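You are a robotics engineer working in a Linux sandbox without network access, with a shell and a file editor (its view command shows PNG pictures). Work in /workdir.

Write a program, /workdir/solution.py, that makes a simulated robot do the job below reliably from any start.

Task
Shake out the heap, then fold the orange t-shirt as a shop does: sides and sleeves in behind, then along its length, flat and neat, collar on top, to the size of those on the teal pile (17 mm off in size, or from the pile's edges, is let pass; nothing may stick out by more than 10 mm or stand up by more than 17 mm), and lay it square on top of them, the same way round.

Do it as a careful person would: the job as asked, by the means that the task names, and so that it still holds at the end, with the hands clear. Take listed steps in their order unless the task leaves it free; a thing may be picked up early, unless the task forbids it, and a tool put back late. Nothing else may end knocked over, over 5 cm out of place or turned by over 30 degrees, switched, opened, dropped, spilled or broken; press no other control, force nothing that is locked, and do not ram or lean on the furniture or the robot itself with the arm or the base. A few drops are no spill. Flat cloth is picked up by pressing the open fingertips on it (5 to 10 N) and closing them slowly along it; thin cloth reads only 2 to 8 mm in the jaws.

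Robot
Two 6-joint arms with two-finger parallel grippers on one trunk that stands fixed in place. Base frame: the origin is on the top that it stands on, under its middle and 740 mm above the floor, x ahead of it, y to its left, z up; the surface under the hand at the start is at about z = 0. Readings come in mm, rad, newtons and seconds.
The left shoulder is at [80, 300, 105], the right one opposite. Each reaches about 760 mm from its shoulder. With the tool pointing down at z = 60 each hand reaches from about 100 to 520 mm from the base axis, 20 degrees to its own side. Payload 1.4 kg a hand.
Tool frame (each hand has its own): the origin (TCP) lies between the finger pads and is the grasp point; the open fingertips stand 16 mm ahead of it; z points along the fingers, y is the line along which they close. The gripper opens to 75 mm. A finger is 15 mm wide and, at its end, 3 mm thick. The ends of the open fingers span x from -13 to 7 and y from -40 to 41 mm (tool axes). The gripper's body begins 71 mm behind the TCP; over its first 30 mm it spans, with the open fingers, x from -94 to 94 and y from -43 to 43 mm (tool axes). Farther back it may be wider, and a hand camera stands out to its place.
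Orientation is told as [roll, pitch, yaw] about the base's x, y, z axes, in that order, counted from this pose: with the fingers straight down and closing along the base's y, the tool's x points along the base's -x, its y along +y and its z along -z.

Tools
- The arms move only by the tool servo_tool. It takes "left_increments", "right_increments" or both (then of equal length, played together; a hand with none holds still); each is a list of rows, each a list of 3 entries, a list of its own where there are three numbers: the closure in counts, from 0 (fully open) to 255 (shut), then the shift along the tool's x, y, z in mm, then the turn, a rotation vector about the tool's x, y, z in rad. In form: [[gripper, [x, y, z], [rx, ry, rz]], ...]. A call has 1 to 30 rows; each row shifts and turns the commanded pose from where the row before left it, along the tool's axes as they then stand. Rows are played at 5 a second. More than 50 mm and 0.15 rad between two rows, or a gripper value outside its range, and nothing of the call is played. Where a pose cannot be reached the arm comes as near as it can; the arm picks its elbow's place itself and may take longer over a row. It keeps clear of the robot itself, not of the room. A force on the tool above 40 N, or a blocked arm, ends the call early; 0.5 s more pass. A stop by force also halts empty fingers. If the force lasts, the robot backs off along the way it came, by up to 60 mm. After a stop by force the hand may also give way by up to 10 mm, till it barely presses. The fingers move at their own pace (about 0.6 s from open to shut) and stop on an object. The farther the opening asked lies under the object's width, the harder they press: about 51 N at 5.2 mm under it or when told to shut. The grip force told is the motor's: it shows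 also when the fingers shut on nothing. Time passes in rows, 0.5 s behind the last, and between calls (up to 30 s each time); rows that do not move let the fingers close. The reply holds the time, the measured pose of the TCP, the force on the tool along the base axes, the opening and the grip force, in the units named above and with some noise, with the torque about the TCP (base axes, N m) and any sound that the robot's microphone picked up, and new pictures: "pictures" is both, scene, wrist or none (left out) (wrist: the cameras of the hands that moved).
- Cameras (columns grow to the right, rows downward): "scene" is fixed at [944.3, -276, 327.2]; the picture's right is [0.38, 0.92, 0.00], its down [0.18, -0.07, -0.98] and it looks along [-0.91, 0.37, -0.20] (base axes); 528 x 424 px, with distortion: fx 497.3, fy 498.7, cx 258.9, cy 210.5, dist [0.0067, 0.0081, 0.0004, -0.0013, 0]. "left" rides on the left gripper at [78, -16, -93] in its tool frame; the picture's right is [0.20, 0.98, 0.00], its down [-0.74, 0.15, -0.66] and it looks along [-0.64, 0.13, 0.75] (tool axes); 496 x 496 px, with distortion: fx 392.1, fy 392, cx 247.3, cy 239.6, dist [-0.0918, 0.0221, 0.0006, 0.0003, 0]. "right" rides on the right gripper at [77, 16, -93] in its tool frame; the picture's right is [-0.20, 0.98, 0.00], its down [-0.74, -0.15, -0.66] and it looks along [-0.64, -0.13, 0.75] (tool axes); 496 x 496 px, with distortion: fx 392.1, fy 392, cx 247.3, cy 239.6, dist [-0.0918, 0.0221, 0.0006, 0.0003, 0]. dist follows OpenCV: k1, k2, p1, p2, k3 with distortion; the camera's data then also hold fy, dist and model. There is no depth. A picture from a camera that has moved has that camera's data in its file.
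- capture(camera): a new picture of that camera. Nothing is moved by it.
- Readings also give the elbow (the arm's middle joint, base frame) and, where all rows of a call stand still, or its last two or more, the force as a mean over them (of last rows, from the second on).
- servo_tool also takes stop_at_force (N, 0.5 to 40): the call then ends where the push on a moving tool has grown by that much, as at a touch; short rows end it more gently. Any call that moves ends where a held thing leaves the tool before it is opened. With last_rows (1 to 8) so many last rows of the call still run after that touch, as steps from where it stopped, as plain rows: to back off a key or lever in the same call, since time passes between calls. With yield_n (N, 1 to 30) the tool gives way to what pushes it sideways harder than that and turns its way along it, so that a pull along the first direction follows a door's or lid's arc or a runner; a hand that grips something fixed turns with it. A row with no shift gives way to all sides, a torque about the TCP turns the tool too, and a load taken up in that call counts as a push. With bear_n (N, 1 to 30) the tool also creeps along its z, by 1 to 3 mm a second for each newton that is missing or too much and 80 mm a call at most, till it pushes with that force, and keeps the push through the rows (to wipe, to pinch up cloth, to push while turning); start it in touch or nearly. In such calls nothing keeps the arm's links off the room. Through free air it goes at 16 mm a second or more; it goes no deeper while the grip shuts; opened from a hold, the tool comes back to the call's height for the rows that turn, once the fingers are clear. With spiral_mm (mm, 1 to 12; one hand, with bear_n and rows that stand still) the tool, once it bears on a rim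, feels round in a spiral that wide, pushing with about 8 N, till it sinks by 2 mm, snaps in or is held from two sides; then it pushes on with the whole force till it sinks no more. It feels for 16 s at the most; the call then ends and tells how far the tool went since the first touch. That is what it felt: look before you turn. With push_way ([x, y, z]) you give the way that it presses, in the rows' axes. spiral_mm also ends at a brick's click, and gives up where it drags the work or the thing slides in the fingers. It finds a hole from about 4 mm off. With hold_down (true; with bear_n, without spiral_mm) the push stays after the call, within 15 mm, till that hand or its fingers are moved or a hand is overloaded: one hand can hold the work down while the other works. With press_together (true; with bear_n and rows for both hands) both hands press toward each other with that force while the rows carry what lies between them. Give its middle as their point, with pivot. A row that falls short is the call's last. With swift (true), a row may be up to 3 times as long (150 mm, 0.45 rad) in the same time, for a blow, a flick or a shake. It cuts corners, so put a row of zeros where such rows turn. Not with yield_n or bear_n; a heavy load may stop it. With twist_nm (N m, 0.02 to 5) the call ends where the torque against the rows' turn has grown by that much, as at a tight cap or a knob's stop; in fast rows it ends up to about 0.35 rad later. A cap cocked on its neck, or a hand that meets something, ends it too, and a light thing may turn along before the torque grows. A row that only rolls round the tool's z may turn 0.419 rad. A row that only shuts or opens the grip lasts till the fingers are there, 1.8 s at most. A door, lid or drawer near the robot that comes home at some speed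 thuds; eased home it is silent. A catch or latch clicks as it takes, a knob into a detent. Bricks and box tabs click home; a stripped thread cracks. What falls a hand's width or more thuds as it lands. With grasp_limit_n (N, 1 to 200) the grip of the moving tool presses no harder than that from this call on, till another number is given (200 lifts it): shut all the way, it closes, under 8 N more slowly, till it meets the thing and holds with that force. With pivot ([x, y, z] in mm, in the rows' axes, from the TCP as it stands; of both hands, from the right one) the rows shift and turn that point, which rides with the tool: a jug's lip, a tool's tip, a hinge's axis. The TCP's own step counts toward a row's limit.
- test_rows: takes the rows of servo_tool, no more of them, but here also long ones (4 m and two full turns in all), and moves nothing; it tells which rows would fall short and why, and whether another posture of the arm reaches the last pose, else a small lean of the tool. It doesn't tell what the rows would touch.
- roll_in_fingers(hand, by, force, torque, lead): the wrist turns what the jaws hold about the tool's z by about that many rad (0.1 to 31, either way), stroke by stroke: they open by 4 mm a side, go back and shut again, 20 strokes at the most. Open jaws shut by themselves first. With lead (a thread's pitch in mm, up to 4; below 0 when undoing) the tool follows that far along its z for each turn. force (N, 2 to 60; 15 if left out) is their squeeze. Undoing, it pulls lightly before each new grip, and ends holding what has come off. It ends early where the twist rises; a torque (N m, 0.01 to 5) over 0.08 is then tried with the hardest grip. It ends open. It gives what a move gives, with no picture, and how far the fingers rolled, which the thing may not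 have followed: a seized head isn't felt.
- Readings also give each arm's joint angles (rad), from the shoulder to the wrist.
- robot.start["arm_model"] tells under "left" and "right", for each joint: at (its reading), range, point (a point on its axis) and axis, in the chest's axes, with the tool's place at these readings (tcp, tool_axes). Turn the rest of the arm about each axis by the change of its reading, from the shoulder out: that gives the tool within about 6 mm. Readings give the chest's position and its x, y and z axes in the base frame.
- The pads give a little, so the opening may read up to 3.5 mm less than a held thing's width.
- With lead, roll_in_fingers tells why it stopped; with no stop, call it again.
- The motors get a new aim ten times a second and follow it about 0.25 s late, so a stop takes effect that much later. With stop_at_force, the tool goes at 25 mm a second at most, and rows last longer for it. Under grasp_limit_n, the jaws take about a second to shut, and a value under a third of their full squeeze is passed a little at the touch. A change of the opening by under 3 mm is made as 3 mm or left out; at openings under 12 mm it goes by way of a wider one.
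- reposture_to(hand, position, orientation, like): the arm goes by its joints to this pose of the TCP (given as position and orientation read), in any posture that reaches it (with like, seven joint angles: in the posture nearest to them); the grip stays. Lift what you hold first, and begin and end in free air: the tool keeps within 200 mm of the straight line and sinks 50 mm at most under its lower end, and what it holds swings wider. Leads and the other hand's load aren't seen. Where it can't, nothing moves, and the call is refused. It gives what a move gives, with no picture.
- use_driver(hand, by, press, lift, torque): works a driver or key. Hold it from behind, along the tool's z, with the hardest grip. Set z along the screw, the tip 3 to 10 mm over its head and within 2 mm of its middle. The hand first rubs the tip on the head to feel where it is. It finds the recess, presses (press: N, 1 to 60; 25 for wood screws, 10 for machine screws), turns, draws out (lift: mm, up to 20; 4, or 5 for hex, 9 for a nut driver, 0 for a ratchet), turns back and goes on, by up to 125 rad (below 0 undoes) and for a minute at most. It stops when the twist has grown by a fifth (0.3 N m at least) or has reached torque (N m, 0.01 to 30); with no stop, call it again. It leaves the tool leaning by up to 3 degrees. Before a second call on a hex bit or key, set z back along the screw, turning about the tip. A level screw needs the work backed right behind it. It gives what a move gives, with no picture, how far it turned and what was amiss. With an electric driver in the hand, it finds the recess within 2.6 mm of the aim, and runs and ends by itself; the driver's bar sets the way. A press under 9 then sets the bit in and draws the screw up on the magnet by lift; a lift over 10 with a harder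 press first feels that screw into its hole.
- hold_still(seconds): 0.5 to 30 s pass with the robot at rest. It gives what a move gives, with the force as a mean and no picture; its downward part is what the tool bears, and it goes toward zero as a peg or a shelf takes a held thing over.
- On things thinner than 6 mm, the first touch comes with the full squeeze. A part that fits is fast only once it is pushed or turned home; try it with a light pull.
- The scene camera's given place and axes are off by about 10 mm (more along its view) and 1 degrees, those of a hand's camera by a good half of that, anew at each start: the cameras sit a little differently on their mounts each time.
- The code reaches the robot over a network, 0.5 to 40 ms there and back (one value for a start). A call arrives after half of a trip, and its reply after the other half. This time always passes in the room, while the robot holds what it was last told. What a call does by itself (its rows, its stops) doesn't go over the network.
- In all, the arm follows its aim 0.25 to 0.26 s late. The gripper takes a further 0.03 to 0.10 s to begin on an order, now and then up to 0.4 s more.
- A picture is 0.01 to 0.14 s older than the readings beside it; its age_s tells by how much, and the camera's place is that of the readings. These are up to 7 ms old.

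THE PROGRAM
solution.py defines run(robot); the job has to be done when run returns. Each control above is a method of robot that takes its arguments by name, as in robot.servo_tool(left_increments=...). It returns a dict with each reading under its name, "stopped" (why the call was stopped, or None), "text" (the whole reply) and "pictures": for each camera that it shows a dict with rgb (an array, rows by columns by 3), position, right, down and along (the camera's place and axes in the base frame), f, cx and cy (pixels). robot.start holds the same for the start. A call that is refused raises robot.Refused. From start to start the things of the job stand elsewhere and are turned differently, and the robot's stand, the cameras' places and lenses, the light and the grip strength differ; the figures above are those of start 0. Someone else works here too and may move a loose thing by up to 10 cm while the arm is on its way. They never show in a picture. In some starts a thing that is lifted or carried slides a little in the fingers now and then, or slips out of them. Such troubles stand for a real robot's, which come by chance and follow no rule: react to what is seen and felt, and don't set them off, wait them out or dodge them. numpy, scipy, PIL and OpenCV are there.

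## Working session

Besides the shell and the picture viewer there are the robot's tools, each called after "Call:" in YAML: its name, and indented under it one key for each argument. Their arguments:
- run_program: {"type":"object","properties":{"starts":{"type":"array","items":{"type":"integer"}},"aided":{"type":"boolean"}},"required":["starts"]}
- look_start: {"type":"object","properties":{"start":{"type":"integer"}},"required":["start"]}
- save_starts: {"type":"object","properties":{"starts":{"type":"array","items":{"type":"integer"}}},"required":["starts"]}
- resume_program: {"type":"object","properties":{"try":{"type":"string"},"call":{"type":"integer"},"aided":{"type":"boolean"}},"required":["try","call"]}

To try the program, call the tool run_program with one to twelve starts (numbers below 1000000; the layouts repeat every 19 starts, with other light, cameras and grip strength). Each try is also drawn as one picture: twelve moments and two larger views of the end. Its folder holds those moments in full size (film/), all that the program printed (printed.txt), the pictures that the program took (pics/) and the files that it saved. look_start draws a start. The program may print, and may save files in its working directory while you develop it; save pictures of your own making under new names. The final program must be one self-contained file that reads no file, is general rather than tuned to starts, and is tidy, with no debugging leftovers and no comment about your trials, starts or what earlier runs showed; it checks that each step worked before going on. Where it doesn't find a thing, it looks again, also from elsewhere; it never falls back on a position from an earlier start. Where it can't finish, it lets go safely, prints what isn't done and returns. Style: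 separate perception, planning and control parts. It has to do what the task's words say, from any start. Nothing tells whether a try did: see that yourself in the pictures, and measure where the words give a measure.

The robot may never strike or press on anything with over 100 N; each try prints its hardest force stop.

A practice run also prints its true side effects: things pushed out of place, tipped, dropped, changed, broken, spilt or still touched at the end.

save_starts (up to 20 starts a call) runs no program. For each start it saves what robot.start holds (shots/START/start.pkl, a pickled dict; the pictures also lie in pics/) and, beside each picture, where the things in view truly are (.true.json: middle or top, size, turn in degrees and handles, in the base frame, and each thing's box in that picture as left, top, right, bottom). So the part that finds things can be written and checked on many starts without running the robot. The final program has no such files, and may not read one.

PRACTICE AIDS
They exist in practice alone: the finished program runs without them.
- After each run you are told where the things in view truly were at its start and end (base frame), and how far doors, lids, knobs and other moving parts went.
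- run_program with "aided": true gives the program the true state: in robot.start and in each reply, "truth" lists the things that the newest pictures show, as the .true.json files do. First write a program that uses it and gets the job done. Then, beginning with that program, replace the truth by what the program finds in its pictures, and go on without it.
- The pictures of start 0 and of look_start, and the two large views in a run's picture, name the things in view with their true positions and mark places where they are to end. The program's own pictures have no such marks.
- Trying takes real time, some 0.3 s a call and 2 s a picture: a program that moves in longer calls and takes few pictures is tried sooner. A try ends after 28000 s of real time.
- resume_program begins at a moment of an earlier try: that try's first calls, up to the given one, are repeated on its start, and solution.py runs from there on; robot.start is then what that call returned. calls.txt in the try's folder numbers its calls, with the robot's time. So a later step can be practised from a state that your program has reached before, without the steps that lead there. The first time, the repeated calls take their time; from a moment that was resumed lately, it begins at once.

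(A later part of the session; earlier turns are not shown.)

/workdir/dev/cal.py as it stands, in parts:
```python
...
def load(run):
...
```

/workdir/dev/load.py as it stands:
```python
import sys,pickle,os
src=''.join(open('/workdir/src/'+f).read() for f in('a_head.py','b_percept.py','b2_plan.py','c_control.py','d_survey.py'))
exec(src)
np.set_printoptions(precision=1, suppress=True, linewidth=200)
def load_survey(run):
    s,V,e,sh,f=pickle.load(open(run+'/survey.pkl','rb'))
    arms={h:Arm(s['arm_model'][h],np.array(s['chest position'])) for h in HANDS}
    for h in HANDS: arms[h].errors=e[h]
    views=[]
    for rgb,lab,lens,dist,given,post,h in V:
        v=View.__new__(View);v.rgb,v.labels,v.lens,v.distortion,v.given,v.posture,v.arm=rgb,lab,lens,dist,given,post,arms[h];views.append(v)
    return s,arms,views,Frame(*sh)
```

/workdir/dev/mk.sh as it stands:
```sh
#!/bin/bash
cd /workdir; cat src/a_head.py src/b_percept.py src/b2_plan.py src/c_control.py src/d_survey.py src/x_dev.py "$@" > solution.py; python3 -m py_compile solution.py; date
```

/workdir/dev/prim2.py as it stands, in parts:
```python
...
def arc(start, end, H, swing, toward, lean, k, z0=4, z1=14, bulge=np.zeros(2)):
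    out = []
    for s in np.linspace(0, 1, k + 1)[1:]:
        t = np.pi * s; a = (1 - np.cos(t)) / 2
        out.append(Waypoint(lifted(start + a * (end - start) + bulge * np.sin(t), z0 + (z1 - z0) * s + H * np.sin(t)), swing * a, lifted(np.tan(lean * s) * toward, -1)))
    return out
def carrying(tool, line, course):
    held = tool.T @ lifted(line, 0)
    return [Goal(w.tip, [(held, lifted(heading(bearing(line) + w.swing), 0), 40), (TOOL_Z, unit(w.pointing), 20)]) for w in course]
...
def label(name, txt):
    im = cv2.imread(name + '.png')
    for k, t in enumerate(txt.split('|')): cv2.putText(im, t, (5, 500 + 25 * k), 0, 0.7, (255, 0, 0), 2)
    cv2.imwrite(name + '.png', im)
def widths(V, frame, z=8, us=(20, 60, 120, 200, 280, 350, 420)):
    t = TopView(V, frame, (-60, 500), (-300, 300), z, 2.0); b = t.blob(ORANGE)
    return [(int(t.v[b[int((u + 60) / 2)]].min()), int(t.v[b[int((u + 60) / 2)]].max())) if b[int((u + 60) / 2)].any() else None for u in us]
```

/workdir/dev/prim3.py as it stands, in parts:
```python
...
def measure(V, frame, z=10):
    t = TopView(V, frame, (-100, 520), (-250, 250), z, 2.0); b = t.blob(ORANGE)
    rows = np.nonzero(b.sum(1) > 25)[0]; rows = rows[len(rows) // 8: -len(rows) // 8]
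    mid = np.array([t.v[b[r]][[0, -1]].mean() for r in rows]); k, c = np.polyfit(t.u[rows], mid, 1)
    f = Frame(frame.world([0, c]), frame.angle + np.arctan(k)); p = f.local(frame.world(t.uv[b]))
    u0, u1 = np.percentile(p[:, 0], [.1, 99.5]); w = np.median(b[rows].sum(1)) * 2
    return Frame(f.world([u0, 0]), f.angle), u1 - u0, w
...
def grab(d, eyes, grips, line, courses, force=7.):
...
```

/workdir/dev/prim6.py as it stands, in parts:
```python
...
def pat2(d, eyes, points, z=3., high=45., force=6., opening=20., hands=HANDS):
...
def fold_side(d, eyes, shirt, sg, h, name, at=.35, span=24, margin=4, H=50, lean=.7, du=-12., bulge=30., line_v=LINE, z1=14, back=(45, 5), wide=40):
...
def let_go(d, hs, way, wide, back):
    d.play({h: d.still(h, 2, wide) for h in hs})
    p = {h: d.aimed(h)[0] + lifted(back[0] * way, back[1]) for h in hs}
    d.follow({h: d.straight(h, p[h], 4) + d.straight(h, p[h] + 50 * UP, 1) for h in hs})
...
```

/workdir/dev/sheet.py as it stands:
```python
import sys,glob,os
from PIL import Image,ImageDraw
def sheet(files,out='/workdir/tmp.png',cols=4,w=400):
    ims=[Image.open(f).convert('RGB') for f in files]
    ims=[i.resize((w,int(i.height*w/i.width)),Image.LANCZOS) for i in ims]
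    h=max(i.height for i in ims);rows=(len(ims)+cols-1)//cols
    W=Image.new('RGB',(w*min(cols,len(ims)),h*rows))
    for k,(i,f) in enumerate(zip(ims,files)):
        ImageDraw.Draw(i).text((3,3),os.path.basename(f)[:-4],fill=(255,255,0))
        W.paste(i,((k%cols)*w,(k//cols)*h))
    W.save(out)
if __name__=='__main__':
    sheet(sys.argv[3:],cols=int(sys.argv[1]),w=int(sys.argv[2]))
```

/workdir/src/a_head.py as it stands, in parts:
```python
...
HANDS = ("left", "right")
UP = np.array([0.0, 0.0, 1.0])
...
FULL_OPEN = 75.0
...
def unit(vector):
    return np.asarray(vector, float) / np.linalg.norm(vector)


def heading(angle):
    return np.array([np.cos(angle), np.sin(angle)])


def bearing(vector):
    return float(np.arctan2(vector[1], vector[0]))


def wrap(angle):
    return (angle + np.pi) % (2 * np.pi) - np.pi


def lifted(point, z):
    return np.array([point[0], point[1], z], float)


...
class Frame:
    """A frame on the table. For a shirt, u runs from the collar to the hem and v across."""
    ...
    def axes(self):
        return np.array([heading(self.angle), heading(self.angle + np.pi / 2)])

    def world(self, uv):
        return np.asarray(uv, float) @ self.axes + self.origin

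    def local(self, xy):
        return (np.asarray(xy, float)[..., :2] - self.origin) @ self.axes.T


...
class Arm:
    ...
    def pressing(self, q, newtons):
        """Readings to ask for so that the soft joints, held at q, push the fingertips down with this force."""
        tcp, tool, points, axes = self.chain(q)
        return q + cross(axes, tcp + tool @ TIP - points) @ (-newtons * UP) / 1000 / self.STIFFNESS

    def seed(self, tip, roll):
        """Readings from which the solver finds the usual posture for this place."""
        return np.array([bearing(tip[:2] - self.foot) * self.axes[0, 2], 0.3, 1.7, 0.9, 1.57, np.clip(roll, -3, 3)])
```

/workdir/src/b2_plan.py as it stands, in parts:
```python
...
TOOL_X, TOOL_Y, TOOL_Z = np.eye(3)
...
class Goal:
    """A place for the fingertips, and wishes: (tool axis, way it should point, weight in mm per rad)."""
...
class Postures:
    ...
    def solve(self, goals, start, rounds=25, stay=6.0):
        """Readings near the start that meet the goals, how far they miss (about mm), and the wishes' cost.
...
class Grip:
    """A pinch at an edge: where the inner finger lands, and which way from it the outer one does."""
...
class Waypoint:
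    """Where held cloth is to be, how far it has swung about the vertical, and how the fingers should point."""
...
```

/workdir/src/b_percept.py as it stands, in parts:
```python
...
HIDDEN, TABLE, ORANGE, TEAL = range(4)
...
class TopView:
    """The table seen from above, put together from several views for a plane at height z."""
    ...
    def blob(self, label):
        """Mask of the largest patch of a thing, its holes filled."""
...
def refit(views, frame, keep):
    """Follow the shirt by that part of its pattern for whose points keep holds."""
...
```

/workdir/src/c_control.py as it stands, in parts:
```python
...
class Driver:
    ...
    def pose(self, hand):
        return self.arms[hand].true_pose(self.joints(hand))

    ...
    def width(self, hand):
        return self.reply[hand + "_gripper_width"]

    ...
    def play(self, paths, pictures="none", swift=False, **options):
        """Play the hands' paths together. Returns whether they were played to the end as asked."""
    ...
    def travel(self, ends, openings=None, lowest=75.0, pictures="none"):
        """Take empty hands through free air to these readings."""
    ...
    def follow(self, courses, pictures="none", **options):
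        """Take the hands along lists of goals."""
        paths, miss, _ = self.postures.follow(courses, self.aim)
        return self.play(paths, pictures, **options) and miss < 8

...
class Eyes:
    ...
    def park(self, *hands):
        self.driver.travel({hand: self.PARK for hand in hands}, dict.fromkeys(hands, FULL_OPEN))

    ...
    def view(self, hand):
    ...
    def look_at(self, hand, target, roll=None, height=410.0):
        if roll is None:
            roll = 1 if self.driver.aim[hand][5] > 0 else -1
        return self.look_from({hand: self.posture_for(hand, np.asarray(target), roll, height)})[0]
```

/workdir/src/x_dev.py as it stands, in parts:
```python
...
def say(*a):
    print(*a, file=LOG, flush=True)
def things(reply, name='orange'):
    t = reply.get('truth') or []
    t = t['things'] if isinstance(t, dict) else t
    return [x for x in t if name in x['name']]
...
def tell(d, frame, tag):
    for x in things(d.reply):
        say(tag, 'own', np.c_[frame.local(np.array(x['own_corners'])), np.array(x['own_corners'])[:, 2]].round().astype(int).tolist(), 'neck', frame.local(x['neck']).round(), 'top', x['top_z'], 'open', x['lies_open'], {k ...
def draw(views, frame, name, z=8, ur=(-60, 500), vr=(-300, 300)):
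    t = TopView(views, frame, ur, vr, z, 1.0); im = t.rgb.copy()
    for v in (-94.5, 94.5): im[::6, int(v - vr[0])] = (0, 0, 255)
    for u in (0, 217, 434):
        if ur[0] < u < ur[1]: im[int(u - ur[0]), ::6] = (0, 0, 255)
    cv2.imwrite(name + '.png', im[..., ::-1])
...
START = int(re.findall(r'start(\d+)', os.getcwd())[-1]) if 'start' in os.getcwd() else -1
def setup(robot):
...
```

```bash
cd /workdir && cat > dev/prim7.py <<'EOF'
def hem_up(d, eyes, f, L, W, inset=16., H=125, lean=.5, span=42, margin=7., drag=40, to=-5., wide=50, back=(50, 5), force=7.):
    grips = {h: Grip(f.world([L - margin - span, sg * (W / 2 - inset)]), f.axes[0], span, 3) for h, sg in zip(HANDS, (1, -1))}
    def course(uv, start, k):
        out = start + drag * f.axes[0]
        return [Waypoint(lifted(start + t * drag * f.axes[0], 6 + 10 * t)) for t in np.linspace(0, 1, k // 5 + 1)[1:]] + arc(out, f.world([to + drag + L - uv[0], uv[1]]), H, 0, f.axes[0], lean, k, z0=16, z1=28)
    landed, shift = grab(d, eyes, grips, f.axes[1], {h: course(f.local(g.point), g.point, 5) for h, g in grips.items()}, force)
    w = [d.width(h) for h in HANDS]
    C = {h: carrying(d.pose(h)[1], f.axes[1], course(f.local(landed[h]), d.pose(h)[0][:2], 20)) for h in HANDS}
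    d.follow({h: c[:14] for h, c in C.items()}, 'both'); tell(d, f, 'hem top')
    d.follow({h: c[14:] for h, c in C.items()}, 'both'); tell(d, f, 'hem over')
    let_go(d, list(HANDS), -f.axes[0], wide, back)
    eyes.park(*HANDS)
    return w
def slide2(d, h, a, b, z=8, force=4., opening=70.):
    """a, b: frames whose origin is the place pressed."""
    sw = b.angle - a.angle
    n = int(max(np.linalg.norm(b.origin - a.origin) / 12, abs(sw) / .09)) + 2
    way = [(a.origin + min(1, 1.5 * t) * (b.origin - a.origin), sw * np.clip((t - .15) / .85, 0, 1)) for t in np.linspace(0, 1, n)]
    best = np.inf, None
    for ang in np.arange(0, 2 * np.pi, np.pi / 6):
        arm = d.arms[h]; roll = wrap(ang - np.pi / 2 - bearing(a.origin - arm.foot)) * arm.axes[5, 2]
        if abs(roll) > 2.1: continue
        G = lambda k: [Goal(lifted(p, z), [(TOOL_Y, lifted(heading(ang + s), 0), 150), (TOOL_Z, -UP, 20)], opening) for p, s in way[::k] + way[-1:]]
        q, miss, cost = d.postures.solve({h: G(1)[0]}, {**d.aim, h: arm.seed(a.origin, roll)}, stay=1.)
        paths, miss, cost = d.postures.follow({h: G(4)}, q)
        total = 10 * miss + cost + 3 * max(abs(x[5]) for x, _ in paths[h])
        if total < best[0]: best = total, q, G(1)
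    say('slide cost', best[0]); _, q, G = best
    top = d.postures.solve({h: Goal(G[0].tip + 75 * UP, G[0].wishes)}, q)[0]
    d.travel({h: top[h]}, {h: opening}, lowest=z + 70)
    d.follow({h: [Goal(G[0].tip + k * UP, G[0].wishes, opening) for k in (50, 25)]})
    paths, _, _ = d.postures.follow({h: G[:1] * 2 + G + G[-1:]}, d.aim)
    d.play({h: [(d.arms[h].pressing(x, force), w) for x, w in paths[h]]})
    d.follow({h: [Goal(G[-1].tip + k * UP, G[-1].wishes, opening) for k in (10, 40, 75)]})
HALF = np.array([114.5, 94.5])
def pushed(pile, f, w, s):
    t = w * s
    return Frame(pile.world(s * (np.sinc(t / np.pi) * f + np.sin(t / 2) * np.sinc(t / 2 / np.pi) * np.array([-f[1], f[0]]))), pile.angle + t)
def plan_push(d, pile, target, rho=95.):
    best = np.linalg.norm(np.r_[pile.origin - target.origin, 100 * wrap(pile.angle - target.angle)]), None
    for k in range(4):
        n = heading(k * np.pi / 2); t = heading((k + 1) * np.pi / 2)
        for a in np.linspace(-1, 1, 31) * (HALF[1 - k % 2] - 42):
            c = a * t - HALF[k % 2] * n
            for beta in np.linspace(-.35, .35, 9):
                f = heading(k * np.pi / 2 + beta); w = (c[0] * f[1] - c[1] * f[0]) / rho ** 2
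                for s in np.r_[np.arange(5, 60, 5), np.arange(60, 500, 15)]:
                    if abs(w * s) > 1.2: break
                    e = pushed(pile, f, w, s)
                    miss = np.linalg.norm(np.r_[e.origin - target.origin, 100 * wrap(e.angle - target.angle)])
                    if miss < best[0]:
                        pts = np.array([pile.world(c - 25 * n), pushed(pile, f, w, s / 2).world(c), e.world(c)])
                        for h in HANDS:
                            r = np.linalg.norm(pts - d.arms[h].foot, axis=1)
                            if r.min() > 185 and r.max() < 520: best = miss, (h, c, n, f, w, s); break
    return best
def push(d, pile, h, c, n, f, w, s, lean=.3, z=14):
    frames = [pushed(pile, f, w, x) for x in np.linspace(0, s, int(s / 14) + 2)]
    way = [(pile.world(c - k * n), pile) for k in (28, 16, 6)] + [(e.world(c - 4 * n), e) for e in frames]
    best = np.inf, None
    for sign in (1, -1):
        G = [Goal(lifted(p, z), [(TOOL_Y, lifted(sign * np.array([-n[1], n[0]]) @ e.axes, 0), 150), (TOOL_Z, unit(lifted(np.tan(lean) * n @ e.axes, -1)), 20)], FULL_OPEN) for p, e in way]
        arm = d.arms[h]; roll = wrap(bearing(G[0].wishes[0][1]) - np.pi / 2 - bearing(way[0][0] - arm.foot)) * arm.axes[5, 2]
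        if abs(roll) > 2.5: continue
        q, miss, cost = d.postures.solve({h: G[0]}, {**d.aim, h: arm.seed(way[0][0], roll)}, stay=1.)
        _, miss, cost = d.postures.follow({h: G[::4] + G[-1:]}, q)
        if 10 * miss + cost < best[0]: best = 10 * miss + cost, q, G
    say('push cost', best[0]); _, q, G = best
    top = d.postures.solve({h: Goal(G[0].tip + 90 * UP, G[0].wishes)}, q)[0]
    d.travel({h: top[h]}, {h: FULL_OPEN}, lowest=100)
    back = G[-1].tip - lifted(25 * n @ frames[-1].axes, 0)
    d.follow({h: [Goal(G[0].tip + k * UP, G[0].wishes, FULL_OPEN) for k in (60, 30, 10, 0)] + G + G[-1:]}, 'both')
    d.follow({h: [Goal(back + k * UP, G[-1].wishes, FULL_OPEN) for k in (0, 0, 45, 90)]})
    return frames[-1]
def pile_now(d, eyes, where, h='left'):
    eyes.look_at(h, where, 1)
    x = max(things(d.reply, 'teal'), key=lambda x: x['centre'][2])
    return Frame(np.array(x['centre'][:2]), np.radians(x['yaw'] - 90))
def move_pile(d, eyes, pile, target, good):
    for k in range(5):
        e = np.linalg.norm(np.r_[pile.origin - target.origin, 100 * wrap(pile.angle - target.angle)])
        miss, p = plan_push(d, pile, target)
        say('pile', pile.origin, round(np.degrees(pile.angle)), 'target', target.origin, round(np.degrees(target.angle)), 'err', round(e), 'plan', round(miss), p)
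        if e < good or p is None: break
        eyes.park(*[h for h in HANDS if h != p[0]])
        guess = push(d, pile, *p); pile = pile_now(d, eyes, guess.origin, p[0])
        say('   expected', guess.origin, round(np.degrees(guess.angle)))
    return pile
def transfer(d, eyes, f, L, W, pile, inset=24., span=40, margin=-4, H=275, us=-45., ue=220., dip=10., power=1.5, back=(40, 5), lean=.5, hang=212., spread=2.):
    side = dict(zip(HANDS, (1, -1))); v = W / 2 - inset
    grips = {h: Grip(f.world([L - margin - span, -sg * v]), f.axes[0], span, 4) for h, sg in side.items()}
    sw = wrap(pile.angle - f.angle - np.pi)
    def course(h, start, k):
        y = side[h] * (v + spread); a, b = f.world([L - 70, 0]), pile.world([us, 0])
        out = [Waypoint(np.r_[start + (f.world([L - 70, -y]) - start) * t, 6 + (H - 6) * t]) for t in np.linspace(0, 1, k + 1)[1:]]
        out += [Waypoint(lifted(Frame(a + t * (b - a), pile.angle - sw * (1 - t)).world([0, y]), H), sw * t) for t in np.linspace(0, 1, k + 1)[1:]]
        z0 = 42 + hang - dip
        out += [Waypoint(lifted(pile.world([us, y]), H + t * (z0 - H)), sw) for t in np.linspace(0, 1, k // 3 + 1)[1:]]
        for t in np.linspace(0, np.pi / 2, 5 * k // 3 + 1)[1:]:
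            s, c = np.sin(t), np.cos(t); r = (s ** power + abs(c) ** power) ** (-1 / power)
            out.append(Waypoint(lifted(pile.world([us + (ue - us) * s * r, y]), 56 + (z0 - 56) * c * r), sw, lifted(-lean * s * pile.axes[0], -1)))
        return out
    grab(d, eyes, grips, f.axes[1], {h: course(h, g.point, 3) for h, g in grips.items()}, 8); tell(d, f, 'fold pinched')
    C = {h: carrying(d.pose(h)[1], f.axes[1], course(h, d.pose(h)[0][:2], 12)) for h in HANDS}
    for a, b in ((0, 12), (12, 28), (28, 38), (38, 48)):
        d.follow({h: C[h][a:b] for h in HANDS}, 'both'); tell(d, pile, 'carry%d tips %s' % (b, [np.r_[pile.local(d.pose(h)[0]), d.pose(h)[0][2]].round() for h in HANDS]))
        say('      neck z', [x['neck'][2] for x in things(d.reply)])
    let_go(d, list(HANDS), pile.axes[0], 45, back)
    eyes.park(*HANDS)
EOF
cat > dev/e16.py <<'EOF'
def run(robot):
    d, eyes, shirt = setup(robot)
    P = {2: dict(side=dict(H=50, du=-15, bulge=30, span=28), hem=dict(), lay=dict()),
         5: dict(side=dict(H=40, du=-15, bulge=20, span=28), hem=dict(span=36, margin=5), lay=dict(power=1.25)),
         12: dict(side=dict(H=55, du=-15, bulge=20, span=30, back=(30, 15), wide=30), hem=dict(inset=12), lay=dict(power=1.8, span=34)),
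         21: dict(side=dict(H=50, du=-12, bulge=20, span=24, back=(30, 15), wide=26), hem=dict(inset=22), lay=dict(us=-30, span=46)),
         24: dict(side=dict(H=50, du=-18, bulge=35, span=30), hem=dict(margin=0, span=40), lay=dict(us=-30, dip=0, power=1.3)),
         4: dict(side=dict(H=40, du=-15, bulge=30, span=30, back=(35, 10), wide=45), hem=dict(span=50), lay=dict(us=-55, dip=25)),
         13: dict(side=dict(H=50, du=-15, bulge=20, span=30, lean=.4), hem=dict(force=11), lay=dict(margin=-10, span=44)),
         17: dict(side=dict(H=65, du=-15, bulge=20, span=30), hem=dict(span=34, inset=12), lay=dict(inset=34))}[START]
    for sg in (1, -1):
        h, name = HANDS[sg < 0], 'm%d' % (1 + (sg < 0))
        w = fold_side(d, eyes, shirt, sg, h, name, line_v=88., at=.25, z1=14 if sg > 0 else 22, **P['side'])
        keep = (lambda uv: uv[:, 1] < 50) if sg > 0 else (lambda uv: np.abs(uv[:, 1]) < 58)
        V = [eyes.look_at(h, shirt.world([u, 20 * sg]), 1) for u in (110, 340)]
        shirt = refit(V, shirt, keep); x = things(d.reply)[0]
        W = [k[sg > 0] for k in widths(V, shirt)]
        line = np.polyfit((20, 60, 120, 200, 280, 350, 420), W, 1)
        pts = [[u, np.polyval(line, u) - 12 * sg] for u in np.linspace(415, 30, 8)] + [[100, 15 * sg], [120, -35 * sg], [160, -5 * sg]]
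        pat2(d, eyes, [shirt.world(p) for p in pts], hands=[h], high=45 if sg > 0 else 55)
        V = [eyes.look_at(h, shirt.world([u, 0]), 1) for u in (110, 340)]; eyes.park(h)
        shirt = refit(V, shirt, keep)
        draw(V, shirt, name); y = things(d.robot.capture(camera='scene'))[0]
        txt = ' '.join(f'{k}{v}' for k, v in P['side'].items()) + f"|{w} top{x['top_z']} {y['top_z']}"
        say('RESULT', START, name, txt, W, [k[sg > 0] for k in widths(V, shirt)]); label(name, txt)
    f, L, W = measure(V, shirt, 6); t = TopView(V, f, (L - 40, L - 15), (-150, 150), 5, 1.); c = t.v[t.blob(ORANGE).mean(0) > .5]
    say('RESULT strip', L, W, 'hem', c[0], c[-1]); f = Frame(f.origin, f.angle + (c[0] + c[-1]) / 2 / L)
    w = hem_up(d, eyes, f, L, c[-1] - c[0], **P['hem'])
    V = [eyes.look_at('right', f.world([150, 0]), 1)]; f, L, W = measure(V, f, 12); draw(V, f, 'packet', 15, (-80, 320), (-200, 200)); say('RESULT packet', w, L, W, 'top', things(d.reply)[0]['top_z'])
    goal = Frame(np.array([371., -200]), f.angle + wrap(np.pi - f.angle - .5) + .5)
    slide2(d, 'right', Frame(f.world([L / 2, 0]), f.angle), goal)
    f = Frame(goal.world([-L / 2, 0]), goal.angle)
    V = [eyes.look_at('right', goal.origin, 1)]; eyes.park('right'); g, L, W = measure(V, f, 12); draw(V, g, 'turned', 15, (-80, 320), (-200, 200)); say('RESULT turned', f.local(g.origin), g.angle - f.angle, L, W); f = g
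    home = pile_now(d, eyes, np.array([330., 400]))
    pile = move_pile(d, eyes, home, Frame(np.array([315., 45]), np.clip(home.angle, -.1, .4)), 30); eyes.park(*HANDS)
    collar = Frame(pile.world([-114.5, 0]), pile.angle)
    transfer(d, eyes, f, L, W, collar, **P['lay'])
    V = [eyes.look_at('left', pile.origin, 1)]; draw(V, collar, 'laid', 55, (-80, 320), (-200, 200)); tell(d, collar, 'RESULT laid')
    pat2(d, eyes, [collar.world([u, v]) for u, vs in ((205, (-70, 0, 70)), (130, (70, 0, -70)), (55, (-70, 0, 70))) for v in vs], z=50, high=60, hands=['left'])
    pile = pile_now(d, eyes, pile.origin); draw([eyes.view('left')], collar, 'patted', 55, (-80, 320), (-200, 200)); tell(d, collar, 'RESULT patted')
    pile = move_pile(d, eyes, pile, home, 15); collar = Frame(pile.world([-114.5, 0]), pile.angle)
    V = [eyes.look_at('left', pile.origin, 1)]; draw(V, collar, 'end', 55, (-80, 320), (-200, 200)); tell(d, collar, 'RESULT end')
    eyes.park(*HANDS)
EOF
dev/mk.sh dev/prim2.py dev/prim3.py dev/prim6.py dev/prim7.py dev/e16.py
cat > dev/t1.py <<'EOF'
exec(open('/workdir/dev/load.py').read())
import time
src=open('/workdir/dev/prim7.py').read(); exec(src)
s,arms,views,shirt=load_survey('/workdir/runs/006_start12')
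class D: pass
d=D(); d.arms=arms
for c,a in (((335,462),-14),((302,387),-27),((272,439),35),((400,511),-17),((219,76),60)):
    home=Frame(np.array(c,float),np.radians(a)); st=Frame(np.array([315.,45]),np.clip(home.angle,-.1,.4))
    t=time.time(); print(plan_push(d,home,st),'\n   ',plan_push(d,st,home),time.time()-t)
EOF
python3 dev/t1.py
```

```text
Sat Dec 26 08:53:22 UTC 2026
(np.float64(16.543108879299286), ('left', array([-19.3,  94.5]), array([-0., -1.]), array([ 0.2, -1. ]), np.float64(0.00028640746994281635), np.int64(420))) 
    (np.float64(18.88639250242525), ('left', array([  4.8, -94.5]), array([0., 1.]), array([-0.1,  1. ]), np.float64(-0.00038153576040876716), np.int64(420))) 1.8172733783721924
(np.float64(5.019615810520779), ('left', array([-43.5,  94.5]), array([-0., -1.]), array([ 0.3, -0.9]), np.float64(0.0009372709367668551), np.int64(345))) 
    (np.float64(9.133595427981477), ('left', array([ 24.2, -94.5]), array([0., 1.]), array([-0.3,  0.9]), np.float64(-0.0010750510335063902), np.int64(345))) 1.9383611679077148
(np.float64(21.345003763747282), ('left', array([43.5, 94.5]), array([-0., -1.]), array([-0.3, -0.9]), np.float64(-0.0009372709367668558), np.int64(390))) 
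    (np.float64(21.976224031555194), ('left', array([-29. , -94.5]), array([0., 1.]), array([0.3, 0.9]), np.float64(0.0005719705409380809), np.int64(390))) 1.8651044368743896
(np.float64(9.764245771388202), ('left', array([-4.8, 94.5]), array([-0., -1.]), array([-0., -1.]), np.float64(0.0005355493998153276), np.int64(480))) 
    (np.float64(23.50074250063169), ('left', array([ -4.8, -94.5]), array([0., 1.]), array([0., 1.]), np.float64(-0.0005355493998153276), np.int64(465))) 1.827376365661621
(np.float64(17.12111141102972), ('right', array([19.3, 94.5]), array([-0., -1.]), array([ 0.3, -0.9]), np.float64(-0.005602775466621176), np.int64(105))) 
    (np.float64(35.86168885075665), ('left', array([ 72.5, -94.5]), array([0., 1.]), array([-0.3,  1. ]), np.float64(0.005040898951399907), np.int64(105))) 1.837357759475708
```

Call:
run_program:
  starts: [2,5,12,21,24,4,13,17]
  aided: true

```text
start 2: the program ran to its end; ended at 231 s after 85 calls; force stops 1, the hardest at 40 N; side effects: none; picture: runs/021_start2/film.png
truly, at the start (base frame, mm): orange t-shirt middle [288.0, -26.0, 2.0], its own corners (two of the hem, then the upper outer ends) [[514.0, 147.0, 2.0], [524.0, -186.0, 2.0], [181.0, -282.0, 3.0], [166.0, 223.0, 3.0]], the middle of its top edge [85.0, -32.0, 2.0], 100% lying open; folded teal t-shirt middle [337.0, 416.0, 31.0], turned 76.0 degrees; folded teal t-shirt middle [328.0, 416.0, 10.0], turned 73.0 degrees
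truly, at the end (base frame, mm): orange t-shirt middle [357.0, 410.0, 51.0], its own corners (two of the hem, then the upper outer ends) [[255.0, 331.0, 46.0], [272.0, 491.0, 47.0], [298.0, 373.0, 47.0], [306.0, 484.0, 58.0]], the middle of its top edge [249.0, 461.0, 43.0], 31% lying open; folded teal t-shirt middle [329.0, 408.0, 31.0], turned 78.0 degrees; folded teal t-shirt middle [318.0, 416.0, 10.0], turned 77.0 degrees

start 5: the program ran to its end; ended at 254 s after 95 calls; force stops 0; side effects: none; picture: runs/021_start5/film.png
truly, at the start (base frame, mm): orange t-shirt middle [277.0, 8.0, 2.0], its own corners (two of the hem, then the upper outer ends) [[502.0, 183.0, 2.0], [514.0, -150.0, 2.0], [171.0, -249.0, 3.0], [153.0, 256.0, 3.0]], the middle of its top edge [74.0, 0.0, 2.0], 100% lying open; folded teal t-shirt middle [352.0, 366.0, 31.0], turned 92.0 degrees; folded teal t-shirt middle [342.0, 361.0, 10.0], turned 90.0 degrees
truly, at the end (base frame, mm): orange t-shirt middle [372.0, 356.0, 48.0], its own corners (two of the hem, then the upper outer ends) [[287.0, 254.0, 2.0], [282.0, 456.0, 46.0], [321.0, 331.0, 50.0], [271.0, 328.0, 43.0]], the middle of its top edge [263.0, 394.0, 43.0], 33% lying open; folded teal t-shirt middle [353.0, 361.0, 31.0], turned 86.0 degrees

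start 12: the program ran to its end; ended at 248 s after 91 calls; force stops 0; side effects: none; picture: runs/021_start12/film.png
truly, at the start (base frame, mm): orange t-shirt middle [294.0, -8.0, 2.0], its own corners (two of the hem, then the upper outer ends) [[543.0, 131.0, 2.0], [505.0, -200.0, 2.0], [152.0, -246.0, 3.0], [208.0, 255.0, 3.0]], the middle of its top edge [92.0, 14.0, 2.0], 100% lying open; folded teal t-shirt middle [400.0, 511.0, 31.0], turned 73.0 degrees; folded teal t-shirt middle [390.0, 510.0, 10.0], turned 71.0 degrees
truly, at the end (base frame, mm): orange t-shirt middle [434.0, 491.0, 53.0], its own corners (two of the hem, then the upper outer ends) [[307.0, 482.0, 46.0], [383.0, 589.0, 45.0], [374.0, 444.0, 53.0], [412.0, 560.0, 67.0]], the middle of its top edge [326.0, 527.0, 43.0], 27% lying open; folded teal t-shirt middle [398.0, 505.0, 31.0], turned 71.0 degrees; folded teal t-shirt middle [393.0, 506.0, 10.0], turned 70.0 degrees

start 21: the program ran to its end; ended at 245 s after 90 calls; force stops 1, the hardest at 46 N; side effects: none; picture: runs/021_start21/film.png
truly, at the start (base frame, mm): orange t-shirt middle [288.0, -26.0, 2.0], its own corners (two of the hem, then the upper outer ends) [[514.0, 147.0, 2.0], [524.0, -186.0, 2.0], [181.0, -282.0, 3.0], [166.0, 223.0, 3.0]], the middle of its top edge [85.0, -32.0, 2.0], 100% lying open; folded teal t-shirt middle [337.0, 416.0, 31.0], turned 76.0 degrees; folded teal t-shirt middle [328.0, 416.0, 10.0], turned 73.0 degrees
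truly, at the end (base frame, mm): orange t-shirt middle [382.0, 399.0, 52.0], its own corners (two of the hem, then the upper outer ends) [[285.0, 327.0, 50.0], [306.0, 482.0, 53.0], [339.0, 335.0, 53.0], [343.0, 457.0, 60.0]], the middle of its top edge [266.0, 388.0, 43.0], 28% lying open; folded teal t-shirt middle [342.0, 411.0, 31.0], turned 76.0 degrees; folded teal t-shirt middle [330.0, 416.0, 10.0], turned 75.0 degrees

start 24: the program ran to its end; ended at 312 s after 110 calls; force stops 0; side effects: none; picture: runs/021_start24/film.png
truly, at the start (base frame, mm): orange t-shirt middle [277.0, 8.0, 2.0], its own corners (two of the hem, then the upper outer ends) [[502.0, 183.0, 2.0], [514.0, -150.0, 2.0], [171.0, -249.0, 3.0], [153.0, 256.0, 3.0]], the middle of its top edge [74.0, 0.0, 2.0], 100% lying open; folded teal t-shirt middle [352.0, 366.0, 31.0], turned 92.0 degrees; folded teal t-shirt middle [342.0, 361.0, 10.0], turned 90.0 degrees
truly, at the end (base frame, mm): orange t-shirt middle [363.0, 362.0, 50.0], its own corners (two of the hem, then the upper outer ends) [[289.0, 268.0, 43.0], [274.0, 441.0, 51.0], [320.0, 302.0, 53.0], [309.0, 414.0, 54.0]], the middle of its top edge [253.0, 337.0, 43.0], 27% lying open; folded teal t-shirt middle [318.0, 366.0, 31.0], turned 94.0 degrees; folded teal t-shirt middle [315.0, 364.0, 10.0], turned 91.0 degrees

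start 4: the program ran to its end; ended at 296 s after 105 calls; force stops 0; side effects: none; picture: runs/021_start4/film.png
truly, at the start (base frame, mm): orange t-shirt middle [291.0, -32.0, 2.0], its own corners (two of the hem, then the upper outer ends) [[520.0, 138.0, 2.0], [525.0, -195.0, 2.0], [180.0, -286.0, 3.0], [172.0, 218.0, 3.0]], the middle of its top edge [88.0, -35.0, 2.0], 100% lying open; folded teal t-shirt middle [257.0, 483.0, 31.0], turned 71.0 degrees; folded teal t-shirt middle [248.0, 481.0, 10.0], turned 69.0 degrees
truly, at the end (base frame, mm): orange t-shirt middle [302.0, 461.0, 49.0], its own corners (two of the hem, then the upper outer ends) [[188.0, 432.0, 46.0], [209.0, 563.0, 50.0], [264.0, 412.0, 51.0], [278.0, 525.0, 59.0]], the middle of its top edge [192.0, 471.0, 48.0], 27% lying open; folded teal t-shirt middle [261.0, 484.0, 31.0], turned 72.0 degrees; folded teal t-shirt middle [260.0, 480.0, 10.0], turned 70.0 degrees

start 13: the program ran to its end; ended at 258 s after 95 calls; force stops 0; side effects: none; picture: runs/021_start13/film.png
truly, at the start (base frame, mm): orange t-shirt middle [304.0, -64.0, 2.0], its own corners (two of the hem, then the upper outer ends) [[549.0, 81.0, 2.0], [520.0, -251.0, 2.0], [167.0, -306.0, 3.0], [212.0, 197.0, 3.0]], the middle of its top edge [102.0, -46.0, 2.0], 100% lying open; folded teal t-shirt middle [292.0, 377.0, 31.0], turned 78.0 degrees; folded teal t-shirt middle [282.0, 378.0, 10.0], turned 75.0 degrees
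truly, at the end (base frame, mm): orange t-shirt middle [350.0, 367.0, 49.0], its own corners (two of the hem, then the upper outer ends) [[214.0, 326.0, 51.0], [259.0, 455.0, 52.0], [325.0, 302.0, 51.0], [349.0, 443.0, 61.0]], the middle of its top edge [248.0, 403.0, 51.0], 25% lying open; folded teal t-shirt middle [293.0, 378.0, 31.0], turned 78.0 degrees; folded teal t-shirt middle [288.0, 383.0, 10.0], turned 78.0 degrees

start 17: the program ran to its end; ended at 239 s after 93 calls; force stops 1, the hardest at 40 N; side effects: none; picture: runs/021_start17/film.png
truly, at the start (base frame, mm): orange t-shirt middle [282.0, -1.0, 2.0], its own corners (two of the hem, then the upper outer ends) [[512.0, 167.0, 2.0], [515.0, -165.0, 2.0], [169.0, -254.0, 3.0], [165.0, 250.0, 3.0]], the middle of its top edge [79.0, -3.0, 2.0], 100% lying open; folded teal t-shirt middle [344.0, 417.0, 31.0], turned 72.0 degrees; folded teal t-shirt middle [335.0, 415.0, 10.0], turned 69.0 degrees
truly, at the end (base frame, mm): orange t-shirt middle [389.0, 403.0, 50.0], its own corners (two of the hem, then the upper outer ends) [[282.0, 374.0, 48.0], [303.0, 481.0, 49.0], [335.0, 360.0, 54.0], [374.0, 468.0, 58.0]], the middle of its top edge [285.0, 447.0, 43.0], 26% lying open; folded teal t-shirt middle [345.0, 414.0, 31.0], turned 71.0 degrees; folded teal t-shirt middle [343.0, 415.0, 10.0], turned 70.0 degrees
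```

```bash
cd /workdir && grep -h RESULT runs/021_*/log.txt | grep -E " m[12] " | cut -c1-220; grep -E "RESULT (strip|packet|turned)" runs/021_*/log.txt | cut -c6-150;  grep FAIL runs/021_*/log.txt | cut -c6-260; python3 dev/sheet.py 8 240 runs/021_start{2,5,12,21,24,4,13,17}/m2.png runs/021_start{2,5,12,21,24,4,13,17}/packet.png runs/021_start{2,5,12,21,24,4,13,17}/turned.png runs/021_start{2,5,12,21,24,4,13,17}/laid.png runs/021_start{2,5,12,21,24,4,13,17}/end.png
```

```text
RESULT 12 m1 H55 du-15 bulge20 span30 back(30, 15) wide30|(4.2, 3.9) top25.0 23.0 [76, 78, 76, 76, 78, 78, 76] [78, 80, 78, 78, 80, 82, 82]
RESULT 12 m2 H55 du-15 bulge20 span30 back(30, 15) wide30|(3.7, 3.6) top27.0 23.0 [-100, -100, -98, -96, -98, -98, -98] [-94, -98, -92, -82, -76, -70, -64]
RESULT 13 m1 H50 du-15 bulge20 span30 lean0.4|(4.3, 4.0) top26.0 25.0 [78, 80, 78, 78, 78, 78, 78] [76, 80, 82, 80, 82, 82, 84]
RESULT 13 m2 H50 du-15 bulge20 span30 lean0.4|(4.7, 4.4) top33.0 25.0 [-88, -90, -90, -88, -90, -92, -94] [-90, -92, -90, -90, -88, -88, -88]
RESULT 17 m1 H65 du-15 bulge20 span30|(5.0, 3.0) top27.0 25.0 [90, 90, 86, 82, 80, 78, 78] [92, 94, 92, 90, 86, 84, 82]
RESULT 17 m2 H65 du-15 bulge20 span30|(2.6, 2.6) top27.0 25.0 [-100, -100, -98, -96, -96, -94, -92] [-100, -100, -100, -100, -100, -100, -96]
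RESULT 2 m1 H50 du-15 bulge30 span28|(4.1, 3.7) top26.0 24.0 [80, 80, 78, 76, 78, 76, 74] [84, 82, 82, 80, 80, 80, 78]
RESULT 2 m2 H50 du-15 bulge30 span28|(3.7, 3.4) top27.0 24.0 [-88, -92, -90, -88, -88, -88, -88] [-86, -98, -96, -90, -88, -90, -86]
RESULT 21 m1 H50 du-12 bulge20 span24 back(30, 15) wide26|(2.4, 2.1) top30.0 24.0 [80, 80, 80, 78, 78, 80, 80] [82, 84, 84, 82, 82, 82, 84]
RESULT 21 m2 H50 du-12 bulge20 span24 back(30, 15) wide26|(3.4, 3.0) top35.0 27.0 [-86, -88, -90, -88, -86, -86, -84] [-86, -96, -96, -94, -92, -92, -90]
RESULT 24 m1 H50 du-18 bulge35 span30|(4.2, 4.0) top25.0 25.0 [76, 80, 80, 78, 78, 80, 80] [86, 86, 84, 80, 82, 84, 84]
RESULT 24 m2 H50 du-18 bulge35 span30|(3.7, 3.6) top26.0 25.0 [-100, -98, -96, -92, -90, -90, -88] [-94, -100, -100, -94, -92, -92, -90]
RESULT 4 m1 H40 du-15 bulge30 span30 back(35, 10) wide45|(4.3, 4.3) top26.0 22.0 [82, 82, 80, 76, 76, 76, 78] [86, 84, 84, 80, 78, 80, 80]
RESULT 4 m2 H40 du-15 bulge30 span30 back(35, 10) wide45|(3.8, 3.8) top27.0 23.0 [-84, -94, -92, -88, -84, -84, -82] [-74, -98, -96, -96, -94, -92, -86]
RESULT 5 m1 H40 du-15 bulge20 span28|(4.0, 4.0) top27.0 27.0 [86, 86, 82, 80, 80, 80, 82] [92, 94, 90, 92, 90, 90, 88]
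RESULT 5 m2 H40 du-15 bulge20 span28|(2.7, 2.5) top27.0 27.0 [-94, -94, -96, -90, -90, -92, -92] [-98, -108, -104, -102, -100, -102, -102]
021_start12/log.txt:RESULT strip 431.57852626939797 170.0 hem -87.0 81.0
021_start12/log.txt:RESULT packet [6.5, 4.8] 213.0088230164404 170.0 top 41.0
021_start12/log.txt:RESULT turned [-10.3  20.9] -0.11256979590589689 214.0617167184881 172.0
021_start13/log.txt:RESULT strip 435.93608729714856 176.0 hem -92.0 89.0
021_start13/log.txt:RESULT packet [8.2, 6.6] 207.29329319494926 176.0 top 53.0
021_start13/log.txt:RESULT turned [-11.4  17. ] -0.06686485347374793 216.03176752242877 180.0
021_start17/log.txt:RESULT strip 436.3301040435154 176.0 hem -83.0 85.0
021_start17/log.txt:RESULT packet [5.3, 5.9] 223.45796536776646 178.0 top 44.0
021_start17/log.txt:RESULT turned [-0.2 17.7] -0.09410917068505054 219.77523375877286 182.0
021_start2/log.txt:RESULT strip 434.85971103651553 168.0 hem -85.0 82.0
021_start2/log.txt:RESULT packet [7.1, 7.5] 209.8109581897898 170.0 top 37.0
021_start2/log.txt:RESULT turned [-13.6  15.4] -0.06784044693955948 211.179879527548 170.0
021_start21/log.txt:RESULT strip 436.2235170251802 170.0 hem -85.0 86.0
021_start21/log.txt:RESULT packet [8.6, 5.3] 210.52050569338985 170.0 top 50.0
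021_start21/log.txt:RESULT turned [29.8 31.7] -0.27389737498105005 198.24090688783022 182.0
021_start24/log.txt:RESULT strip 436.8751228218328 170.0 hem -86.0 85.0
021_start24/log.txt:RESULT packet [6.7, 7.6] 214.18264565825407 172.0 top 40.0
021_start24/log.txt:RESULT turned [-11.5  15.1] -0.08814466055437986 216.51664117585432 174.0
021_start4/log.txt:RESULT strip 435.8970355644225 176.0 hem -86.0 88.0
021_start4/log.txt:RESULT packet [6.7, 7.2] 208.8030481920747 174.0 top 46.0
021_start4/log.txt:RESULT turned [3.7 8.8] -0.06405166545107654 202.6297887751828 174.0
021_start5/log.txt:RESULT strip 436.8012512001968 180.0 hem -92.0 87.0
021_start5/log.txt:RESULT packet [5.0, 5.5] 216.72941472300295 184.0 top 42.0
021_start5/log.txt:RESULT turned [-9.8 18.6] -0.08833914480520955 221.43585825094172 186.0
021_start17/log.txt:  [29] pat2<run           t=67.7 real=204 r aim[495.7 -72.6   6.3] off[0. 0. 0.] z[   7    4 -100] F[2.7 2.  2.3] w=20.5 FAIL stopped in row 6 (right hand): the force on the tool passed its limit at 40 N (the readings are from after th
021_start2/log.txt:  [14] pat2<run           t=37.8 real=117 l aim[201.5 -59.4   7.4] off[0. 0. 0.] z[   1   -1 -100] F[-0.1  0.6  0.4] w=19.7 FAIL stopped in row 19 (left hand): the force on the tool passed its limit at 40 N (the readings are from after 
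021_start21/log.txt:  [43] follow<let_go      t=108.8 real=370 l aim[119.7  40.1  33.2] off[0. 0. 0.] z[ 31 -71 -63] F[ 0.1 -0.9  0.7] w=49.6 FAIL None ["left hand out of reach, approached as far as the arm can: row 6 (row 6: the arm would meet the robot'
021_start21/log.txt:  [43] follow<let_go      t=108.8 real=370 r aim[114.1 -91.4  83. ] off[  2.3  -1.2 -51.3] z[ 25  30 -92] F[ 0.7 -0.4 -1.2] w=50.6 FAIL None ["left hand out of reach, approached as far as the arm can: row 6 (row 6: the arm would meet t
021_start21/log.txt:  [63] pinch<grab         t=160.7 real=544 l aim[ 291.2 -120.7   16.5] off[0. 0. 0.] z[-10 -40 -91] F[-0.6  0.6  0.6] w=45.6 FAIL stopped in row 3 (right hand): the force on the tool passed its limit at 46 N (the readings are from afte
021_start21/log.txt:  [63] pinch<grab         t=160.7 real=544 r aim[ 276.7 -234.3    7.9] off[0. 0. 0.] z[ 13  45 -88] F[-0.6  0.2  4.8] w=45.9 FAIL stopped in row 3 (right hand): the force on the tool passed its limit at 46 N (the readings are from afte
```

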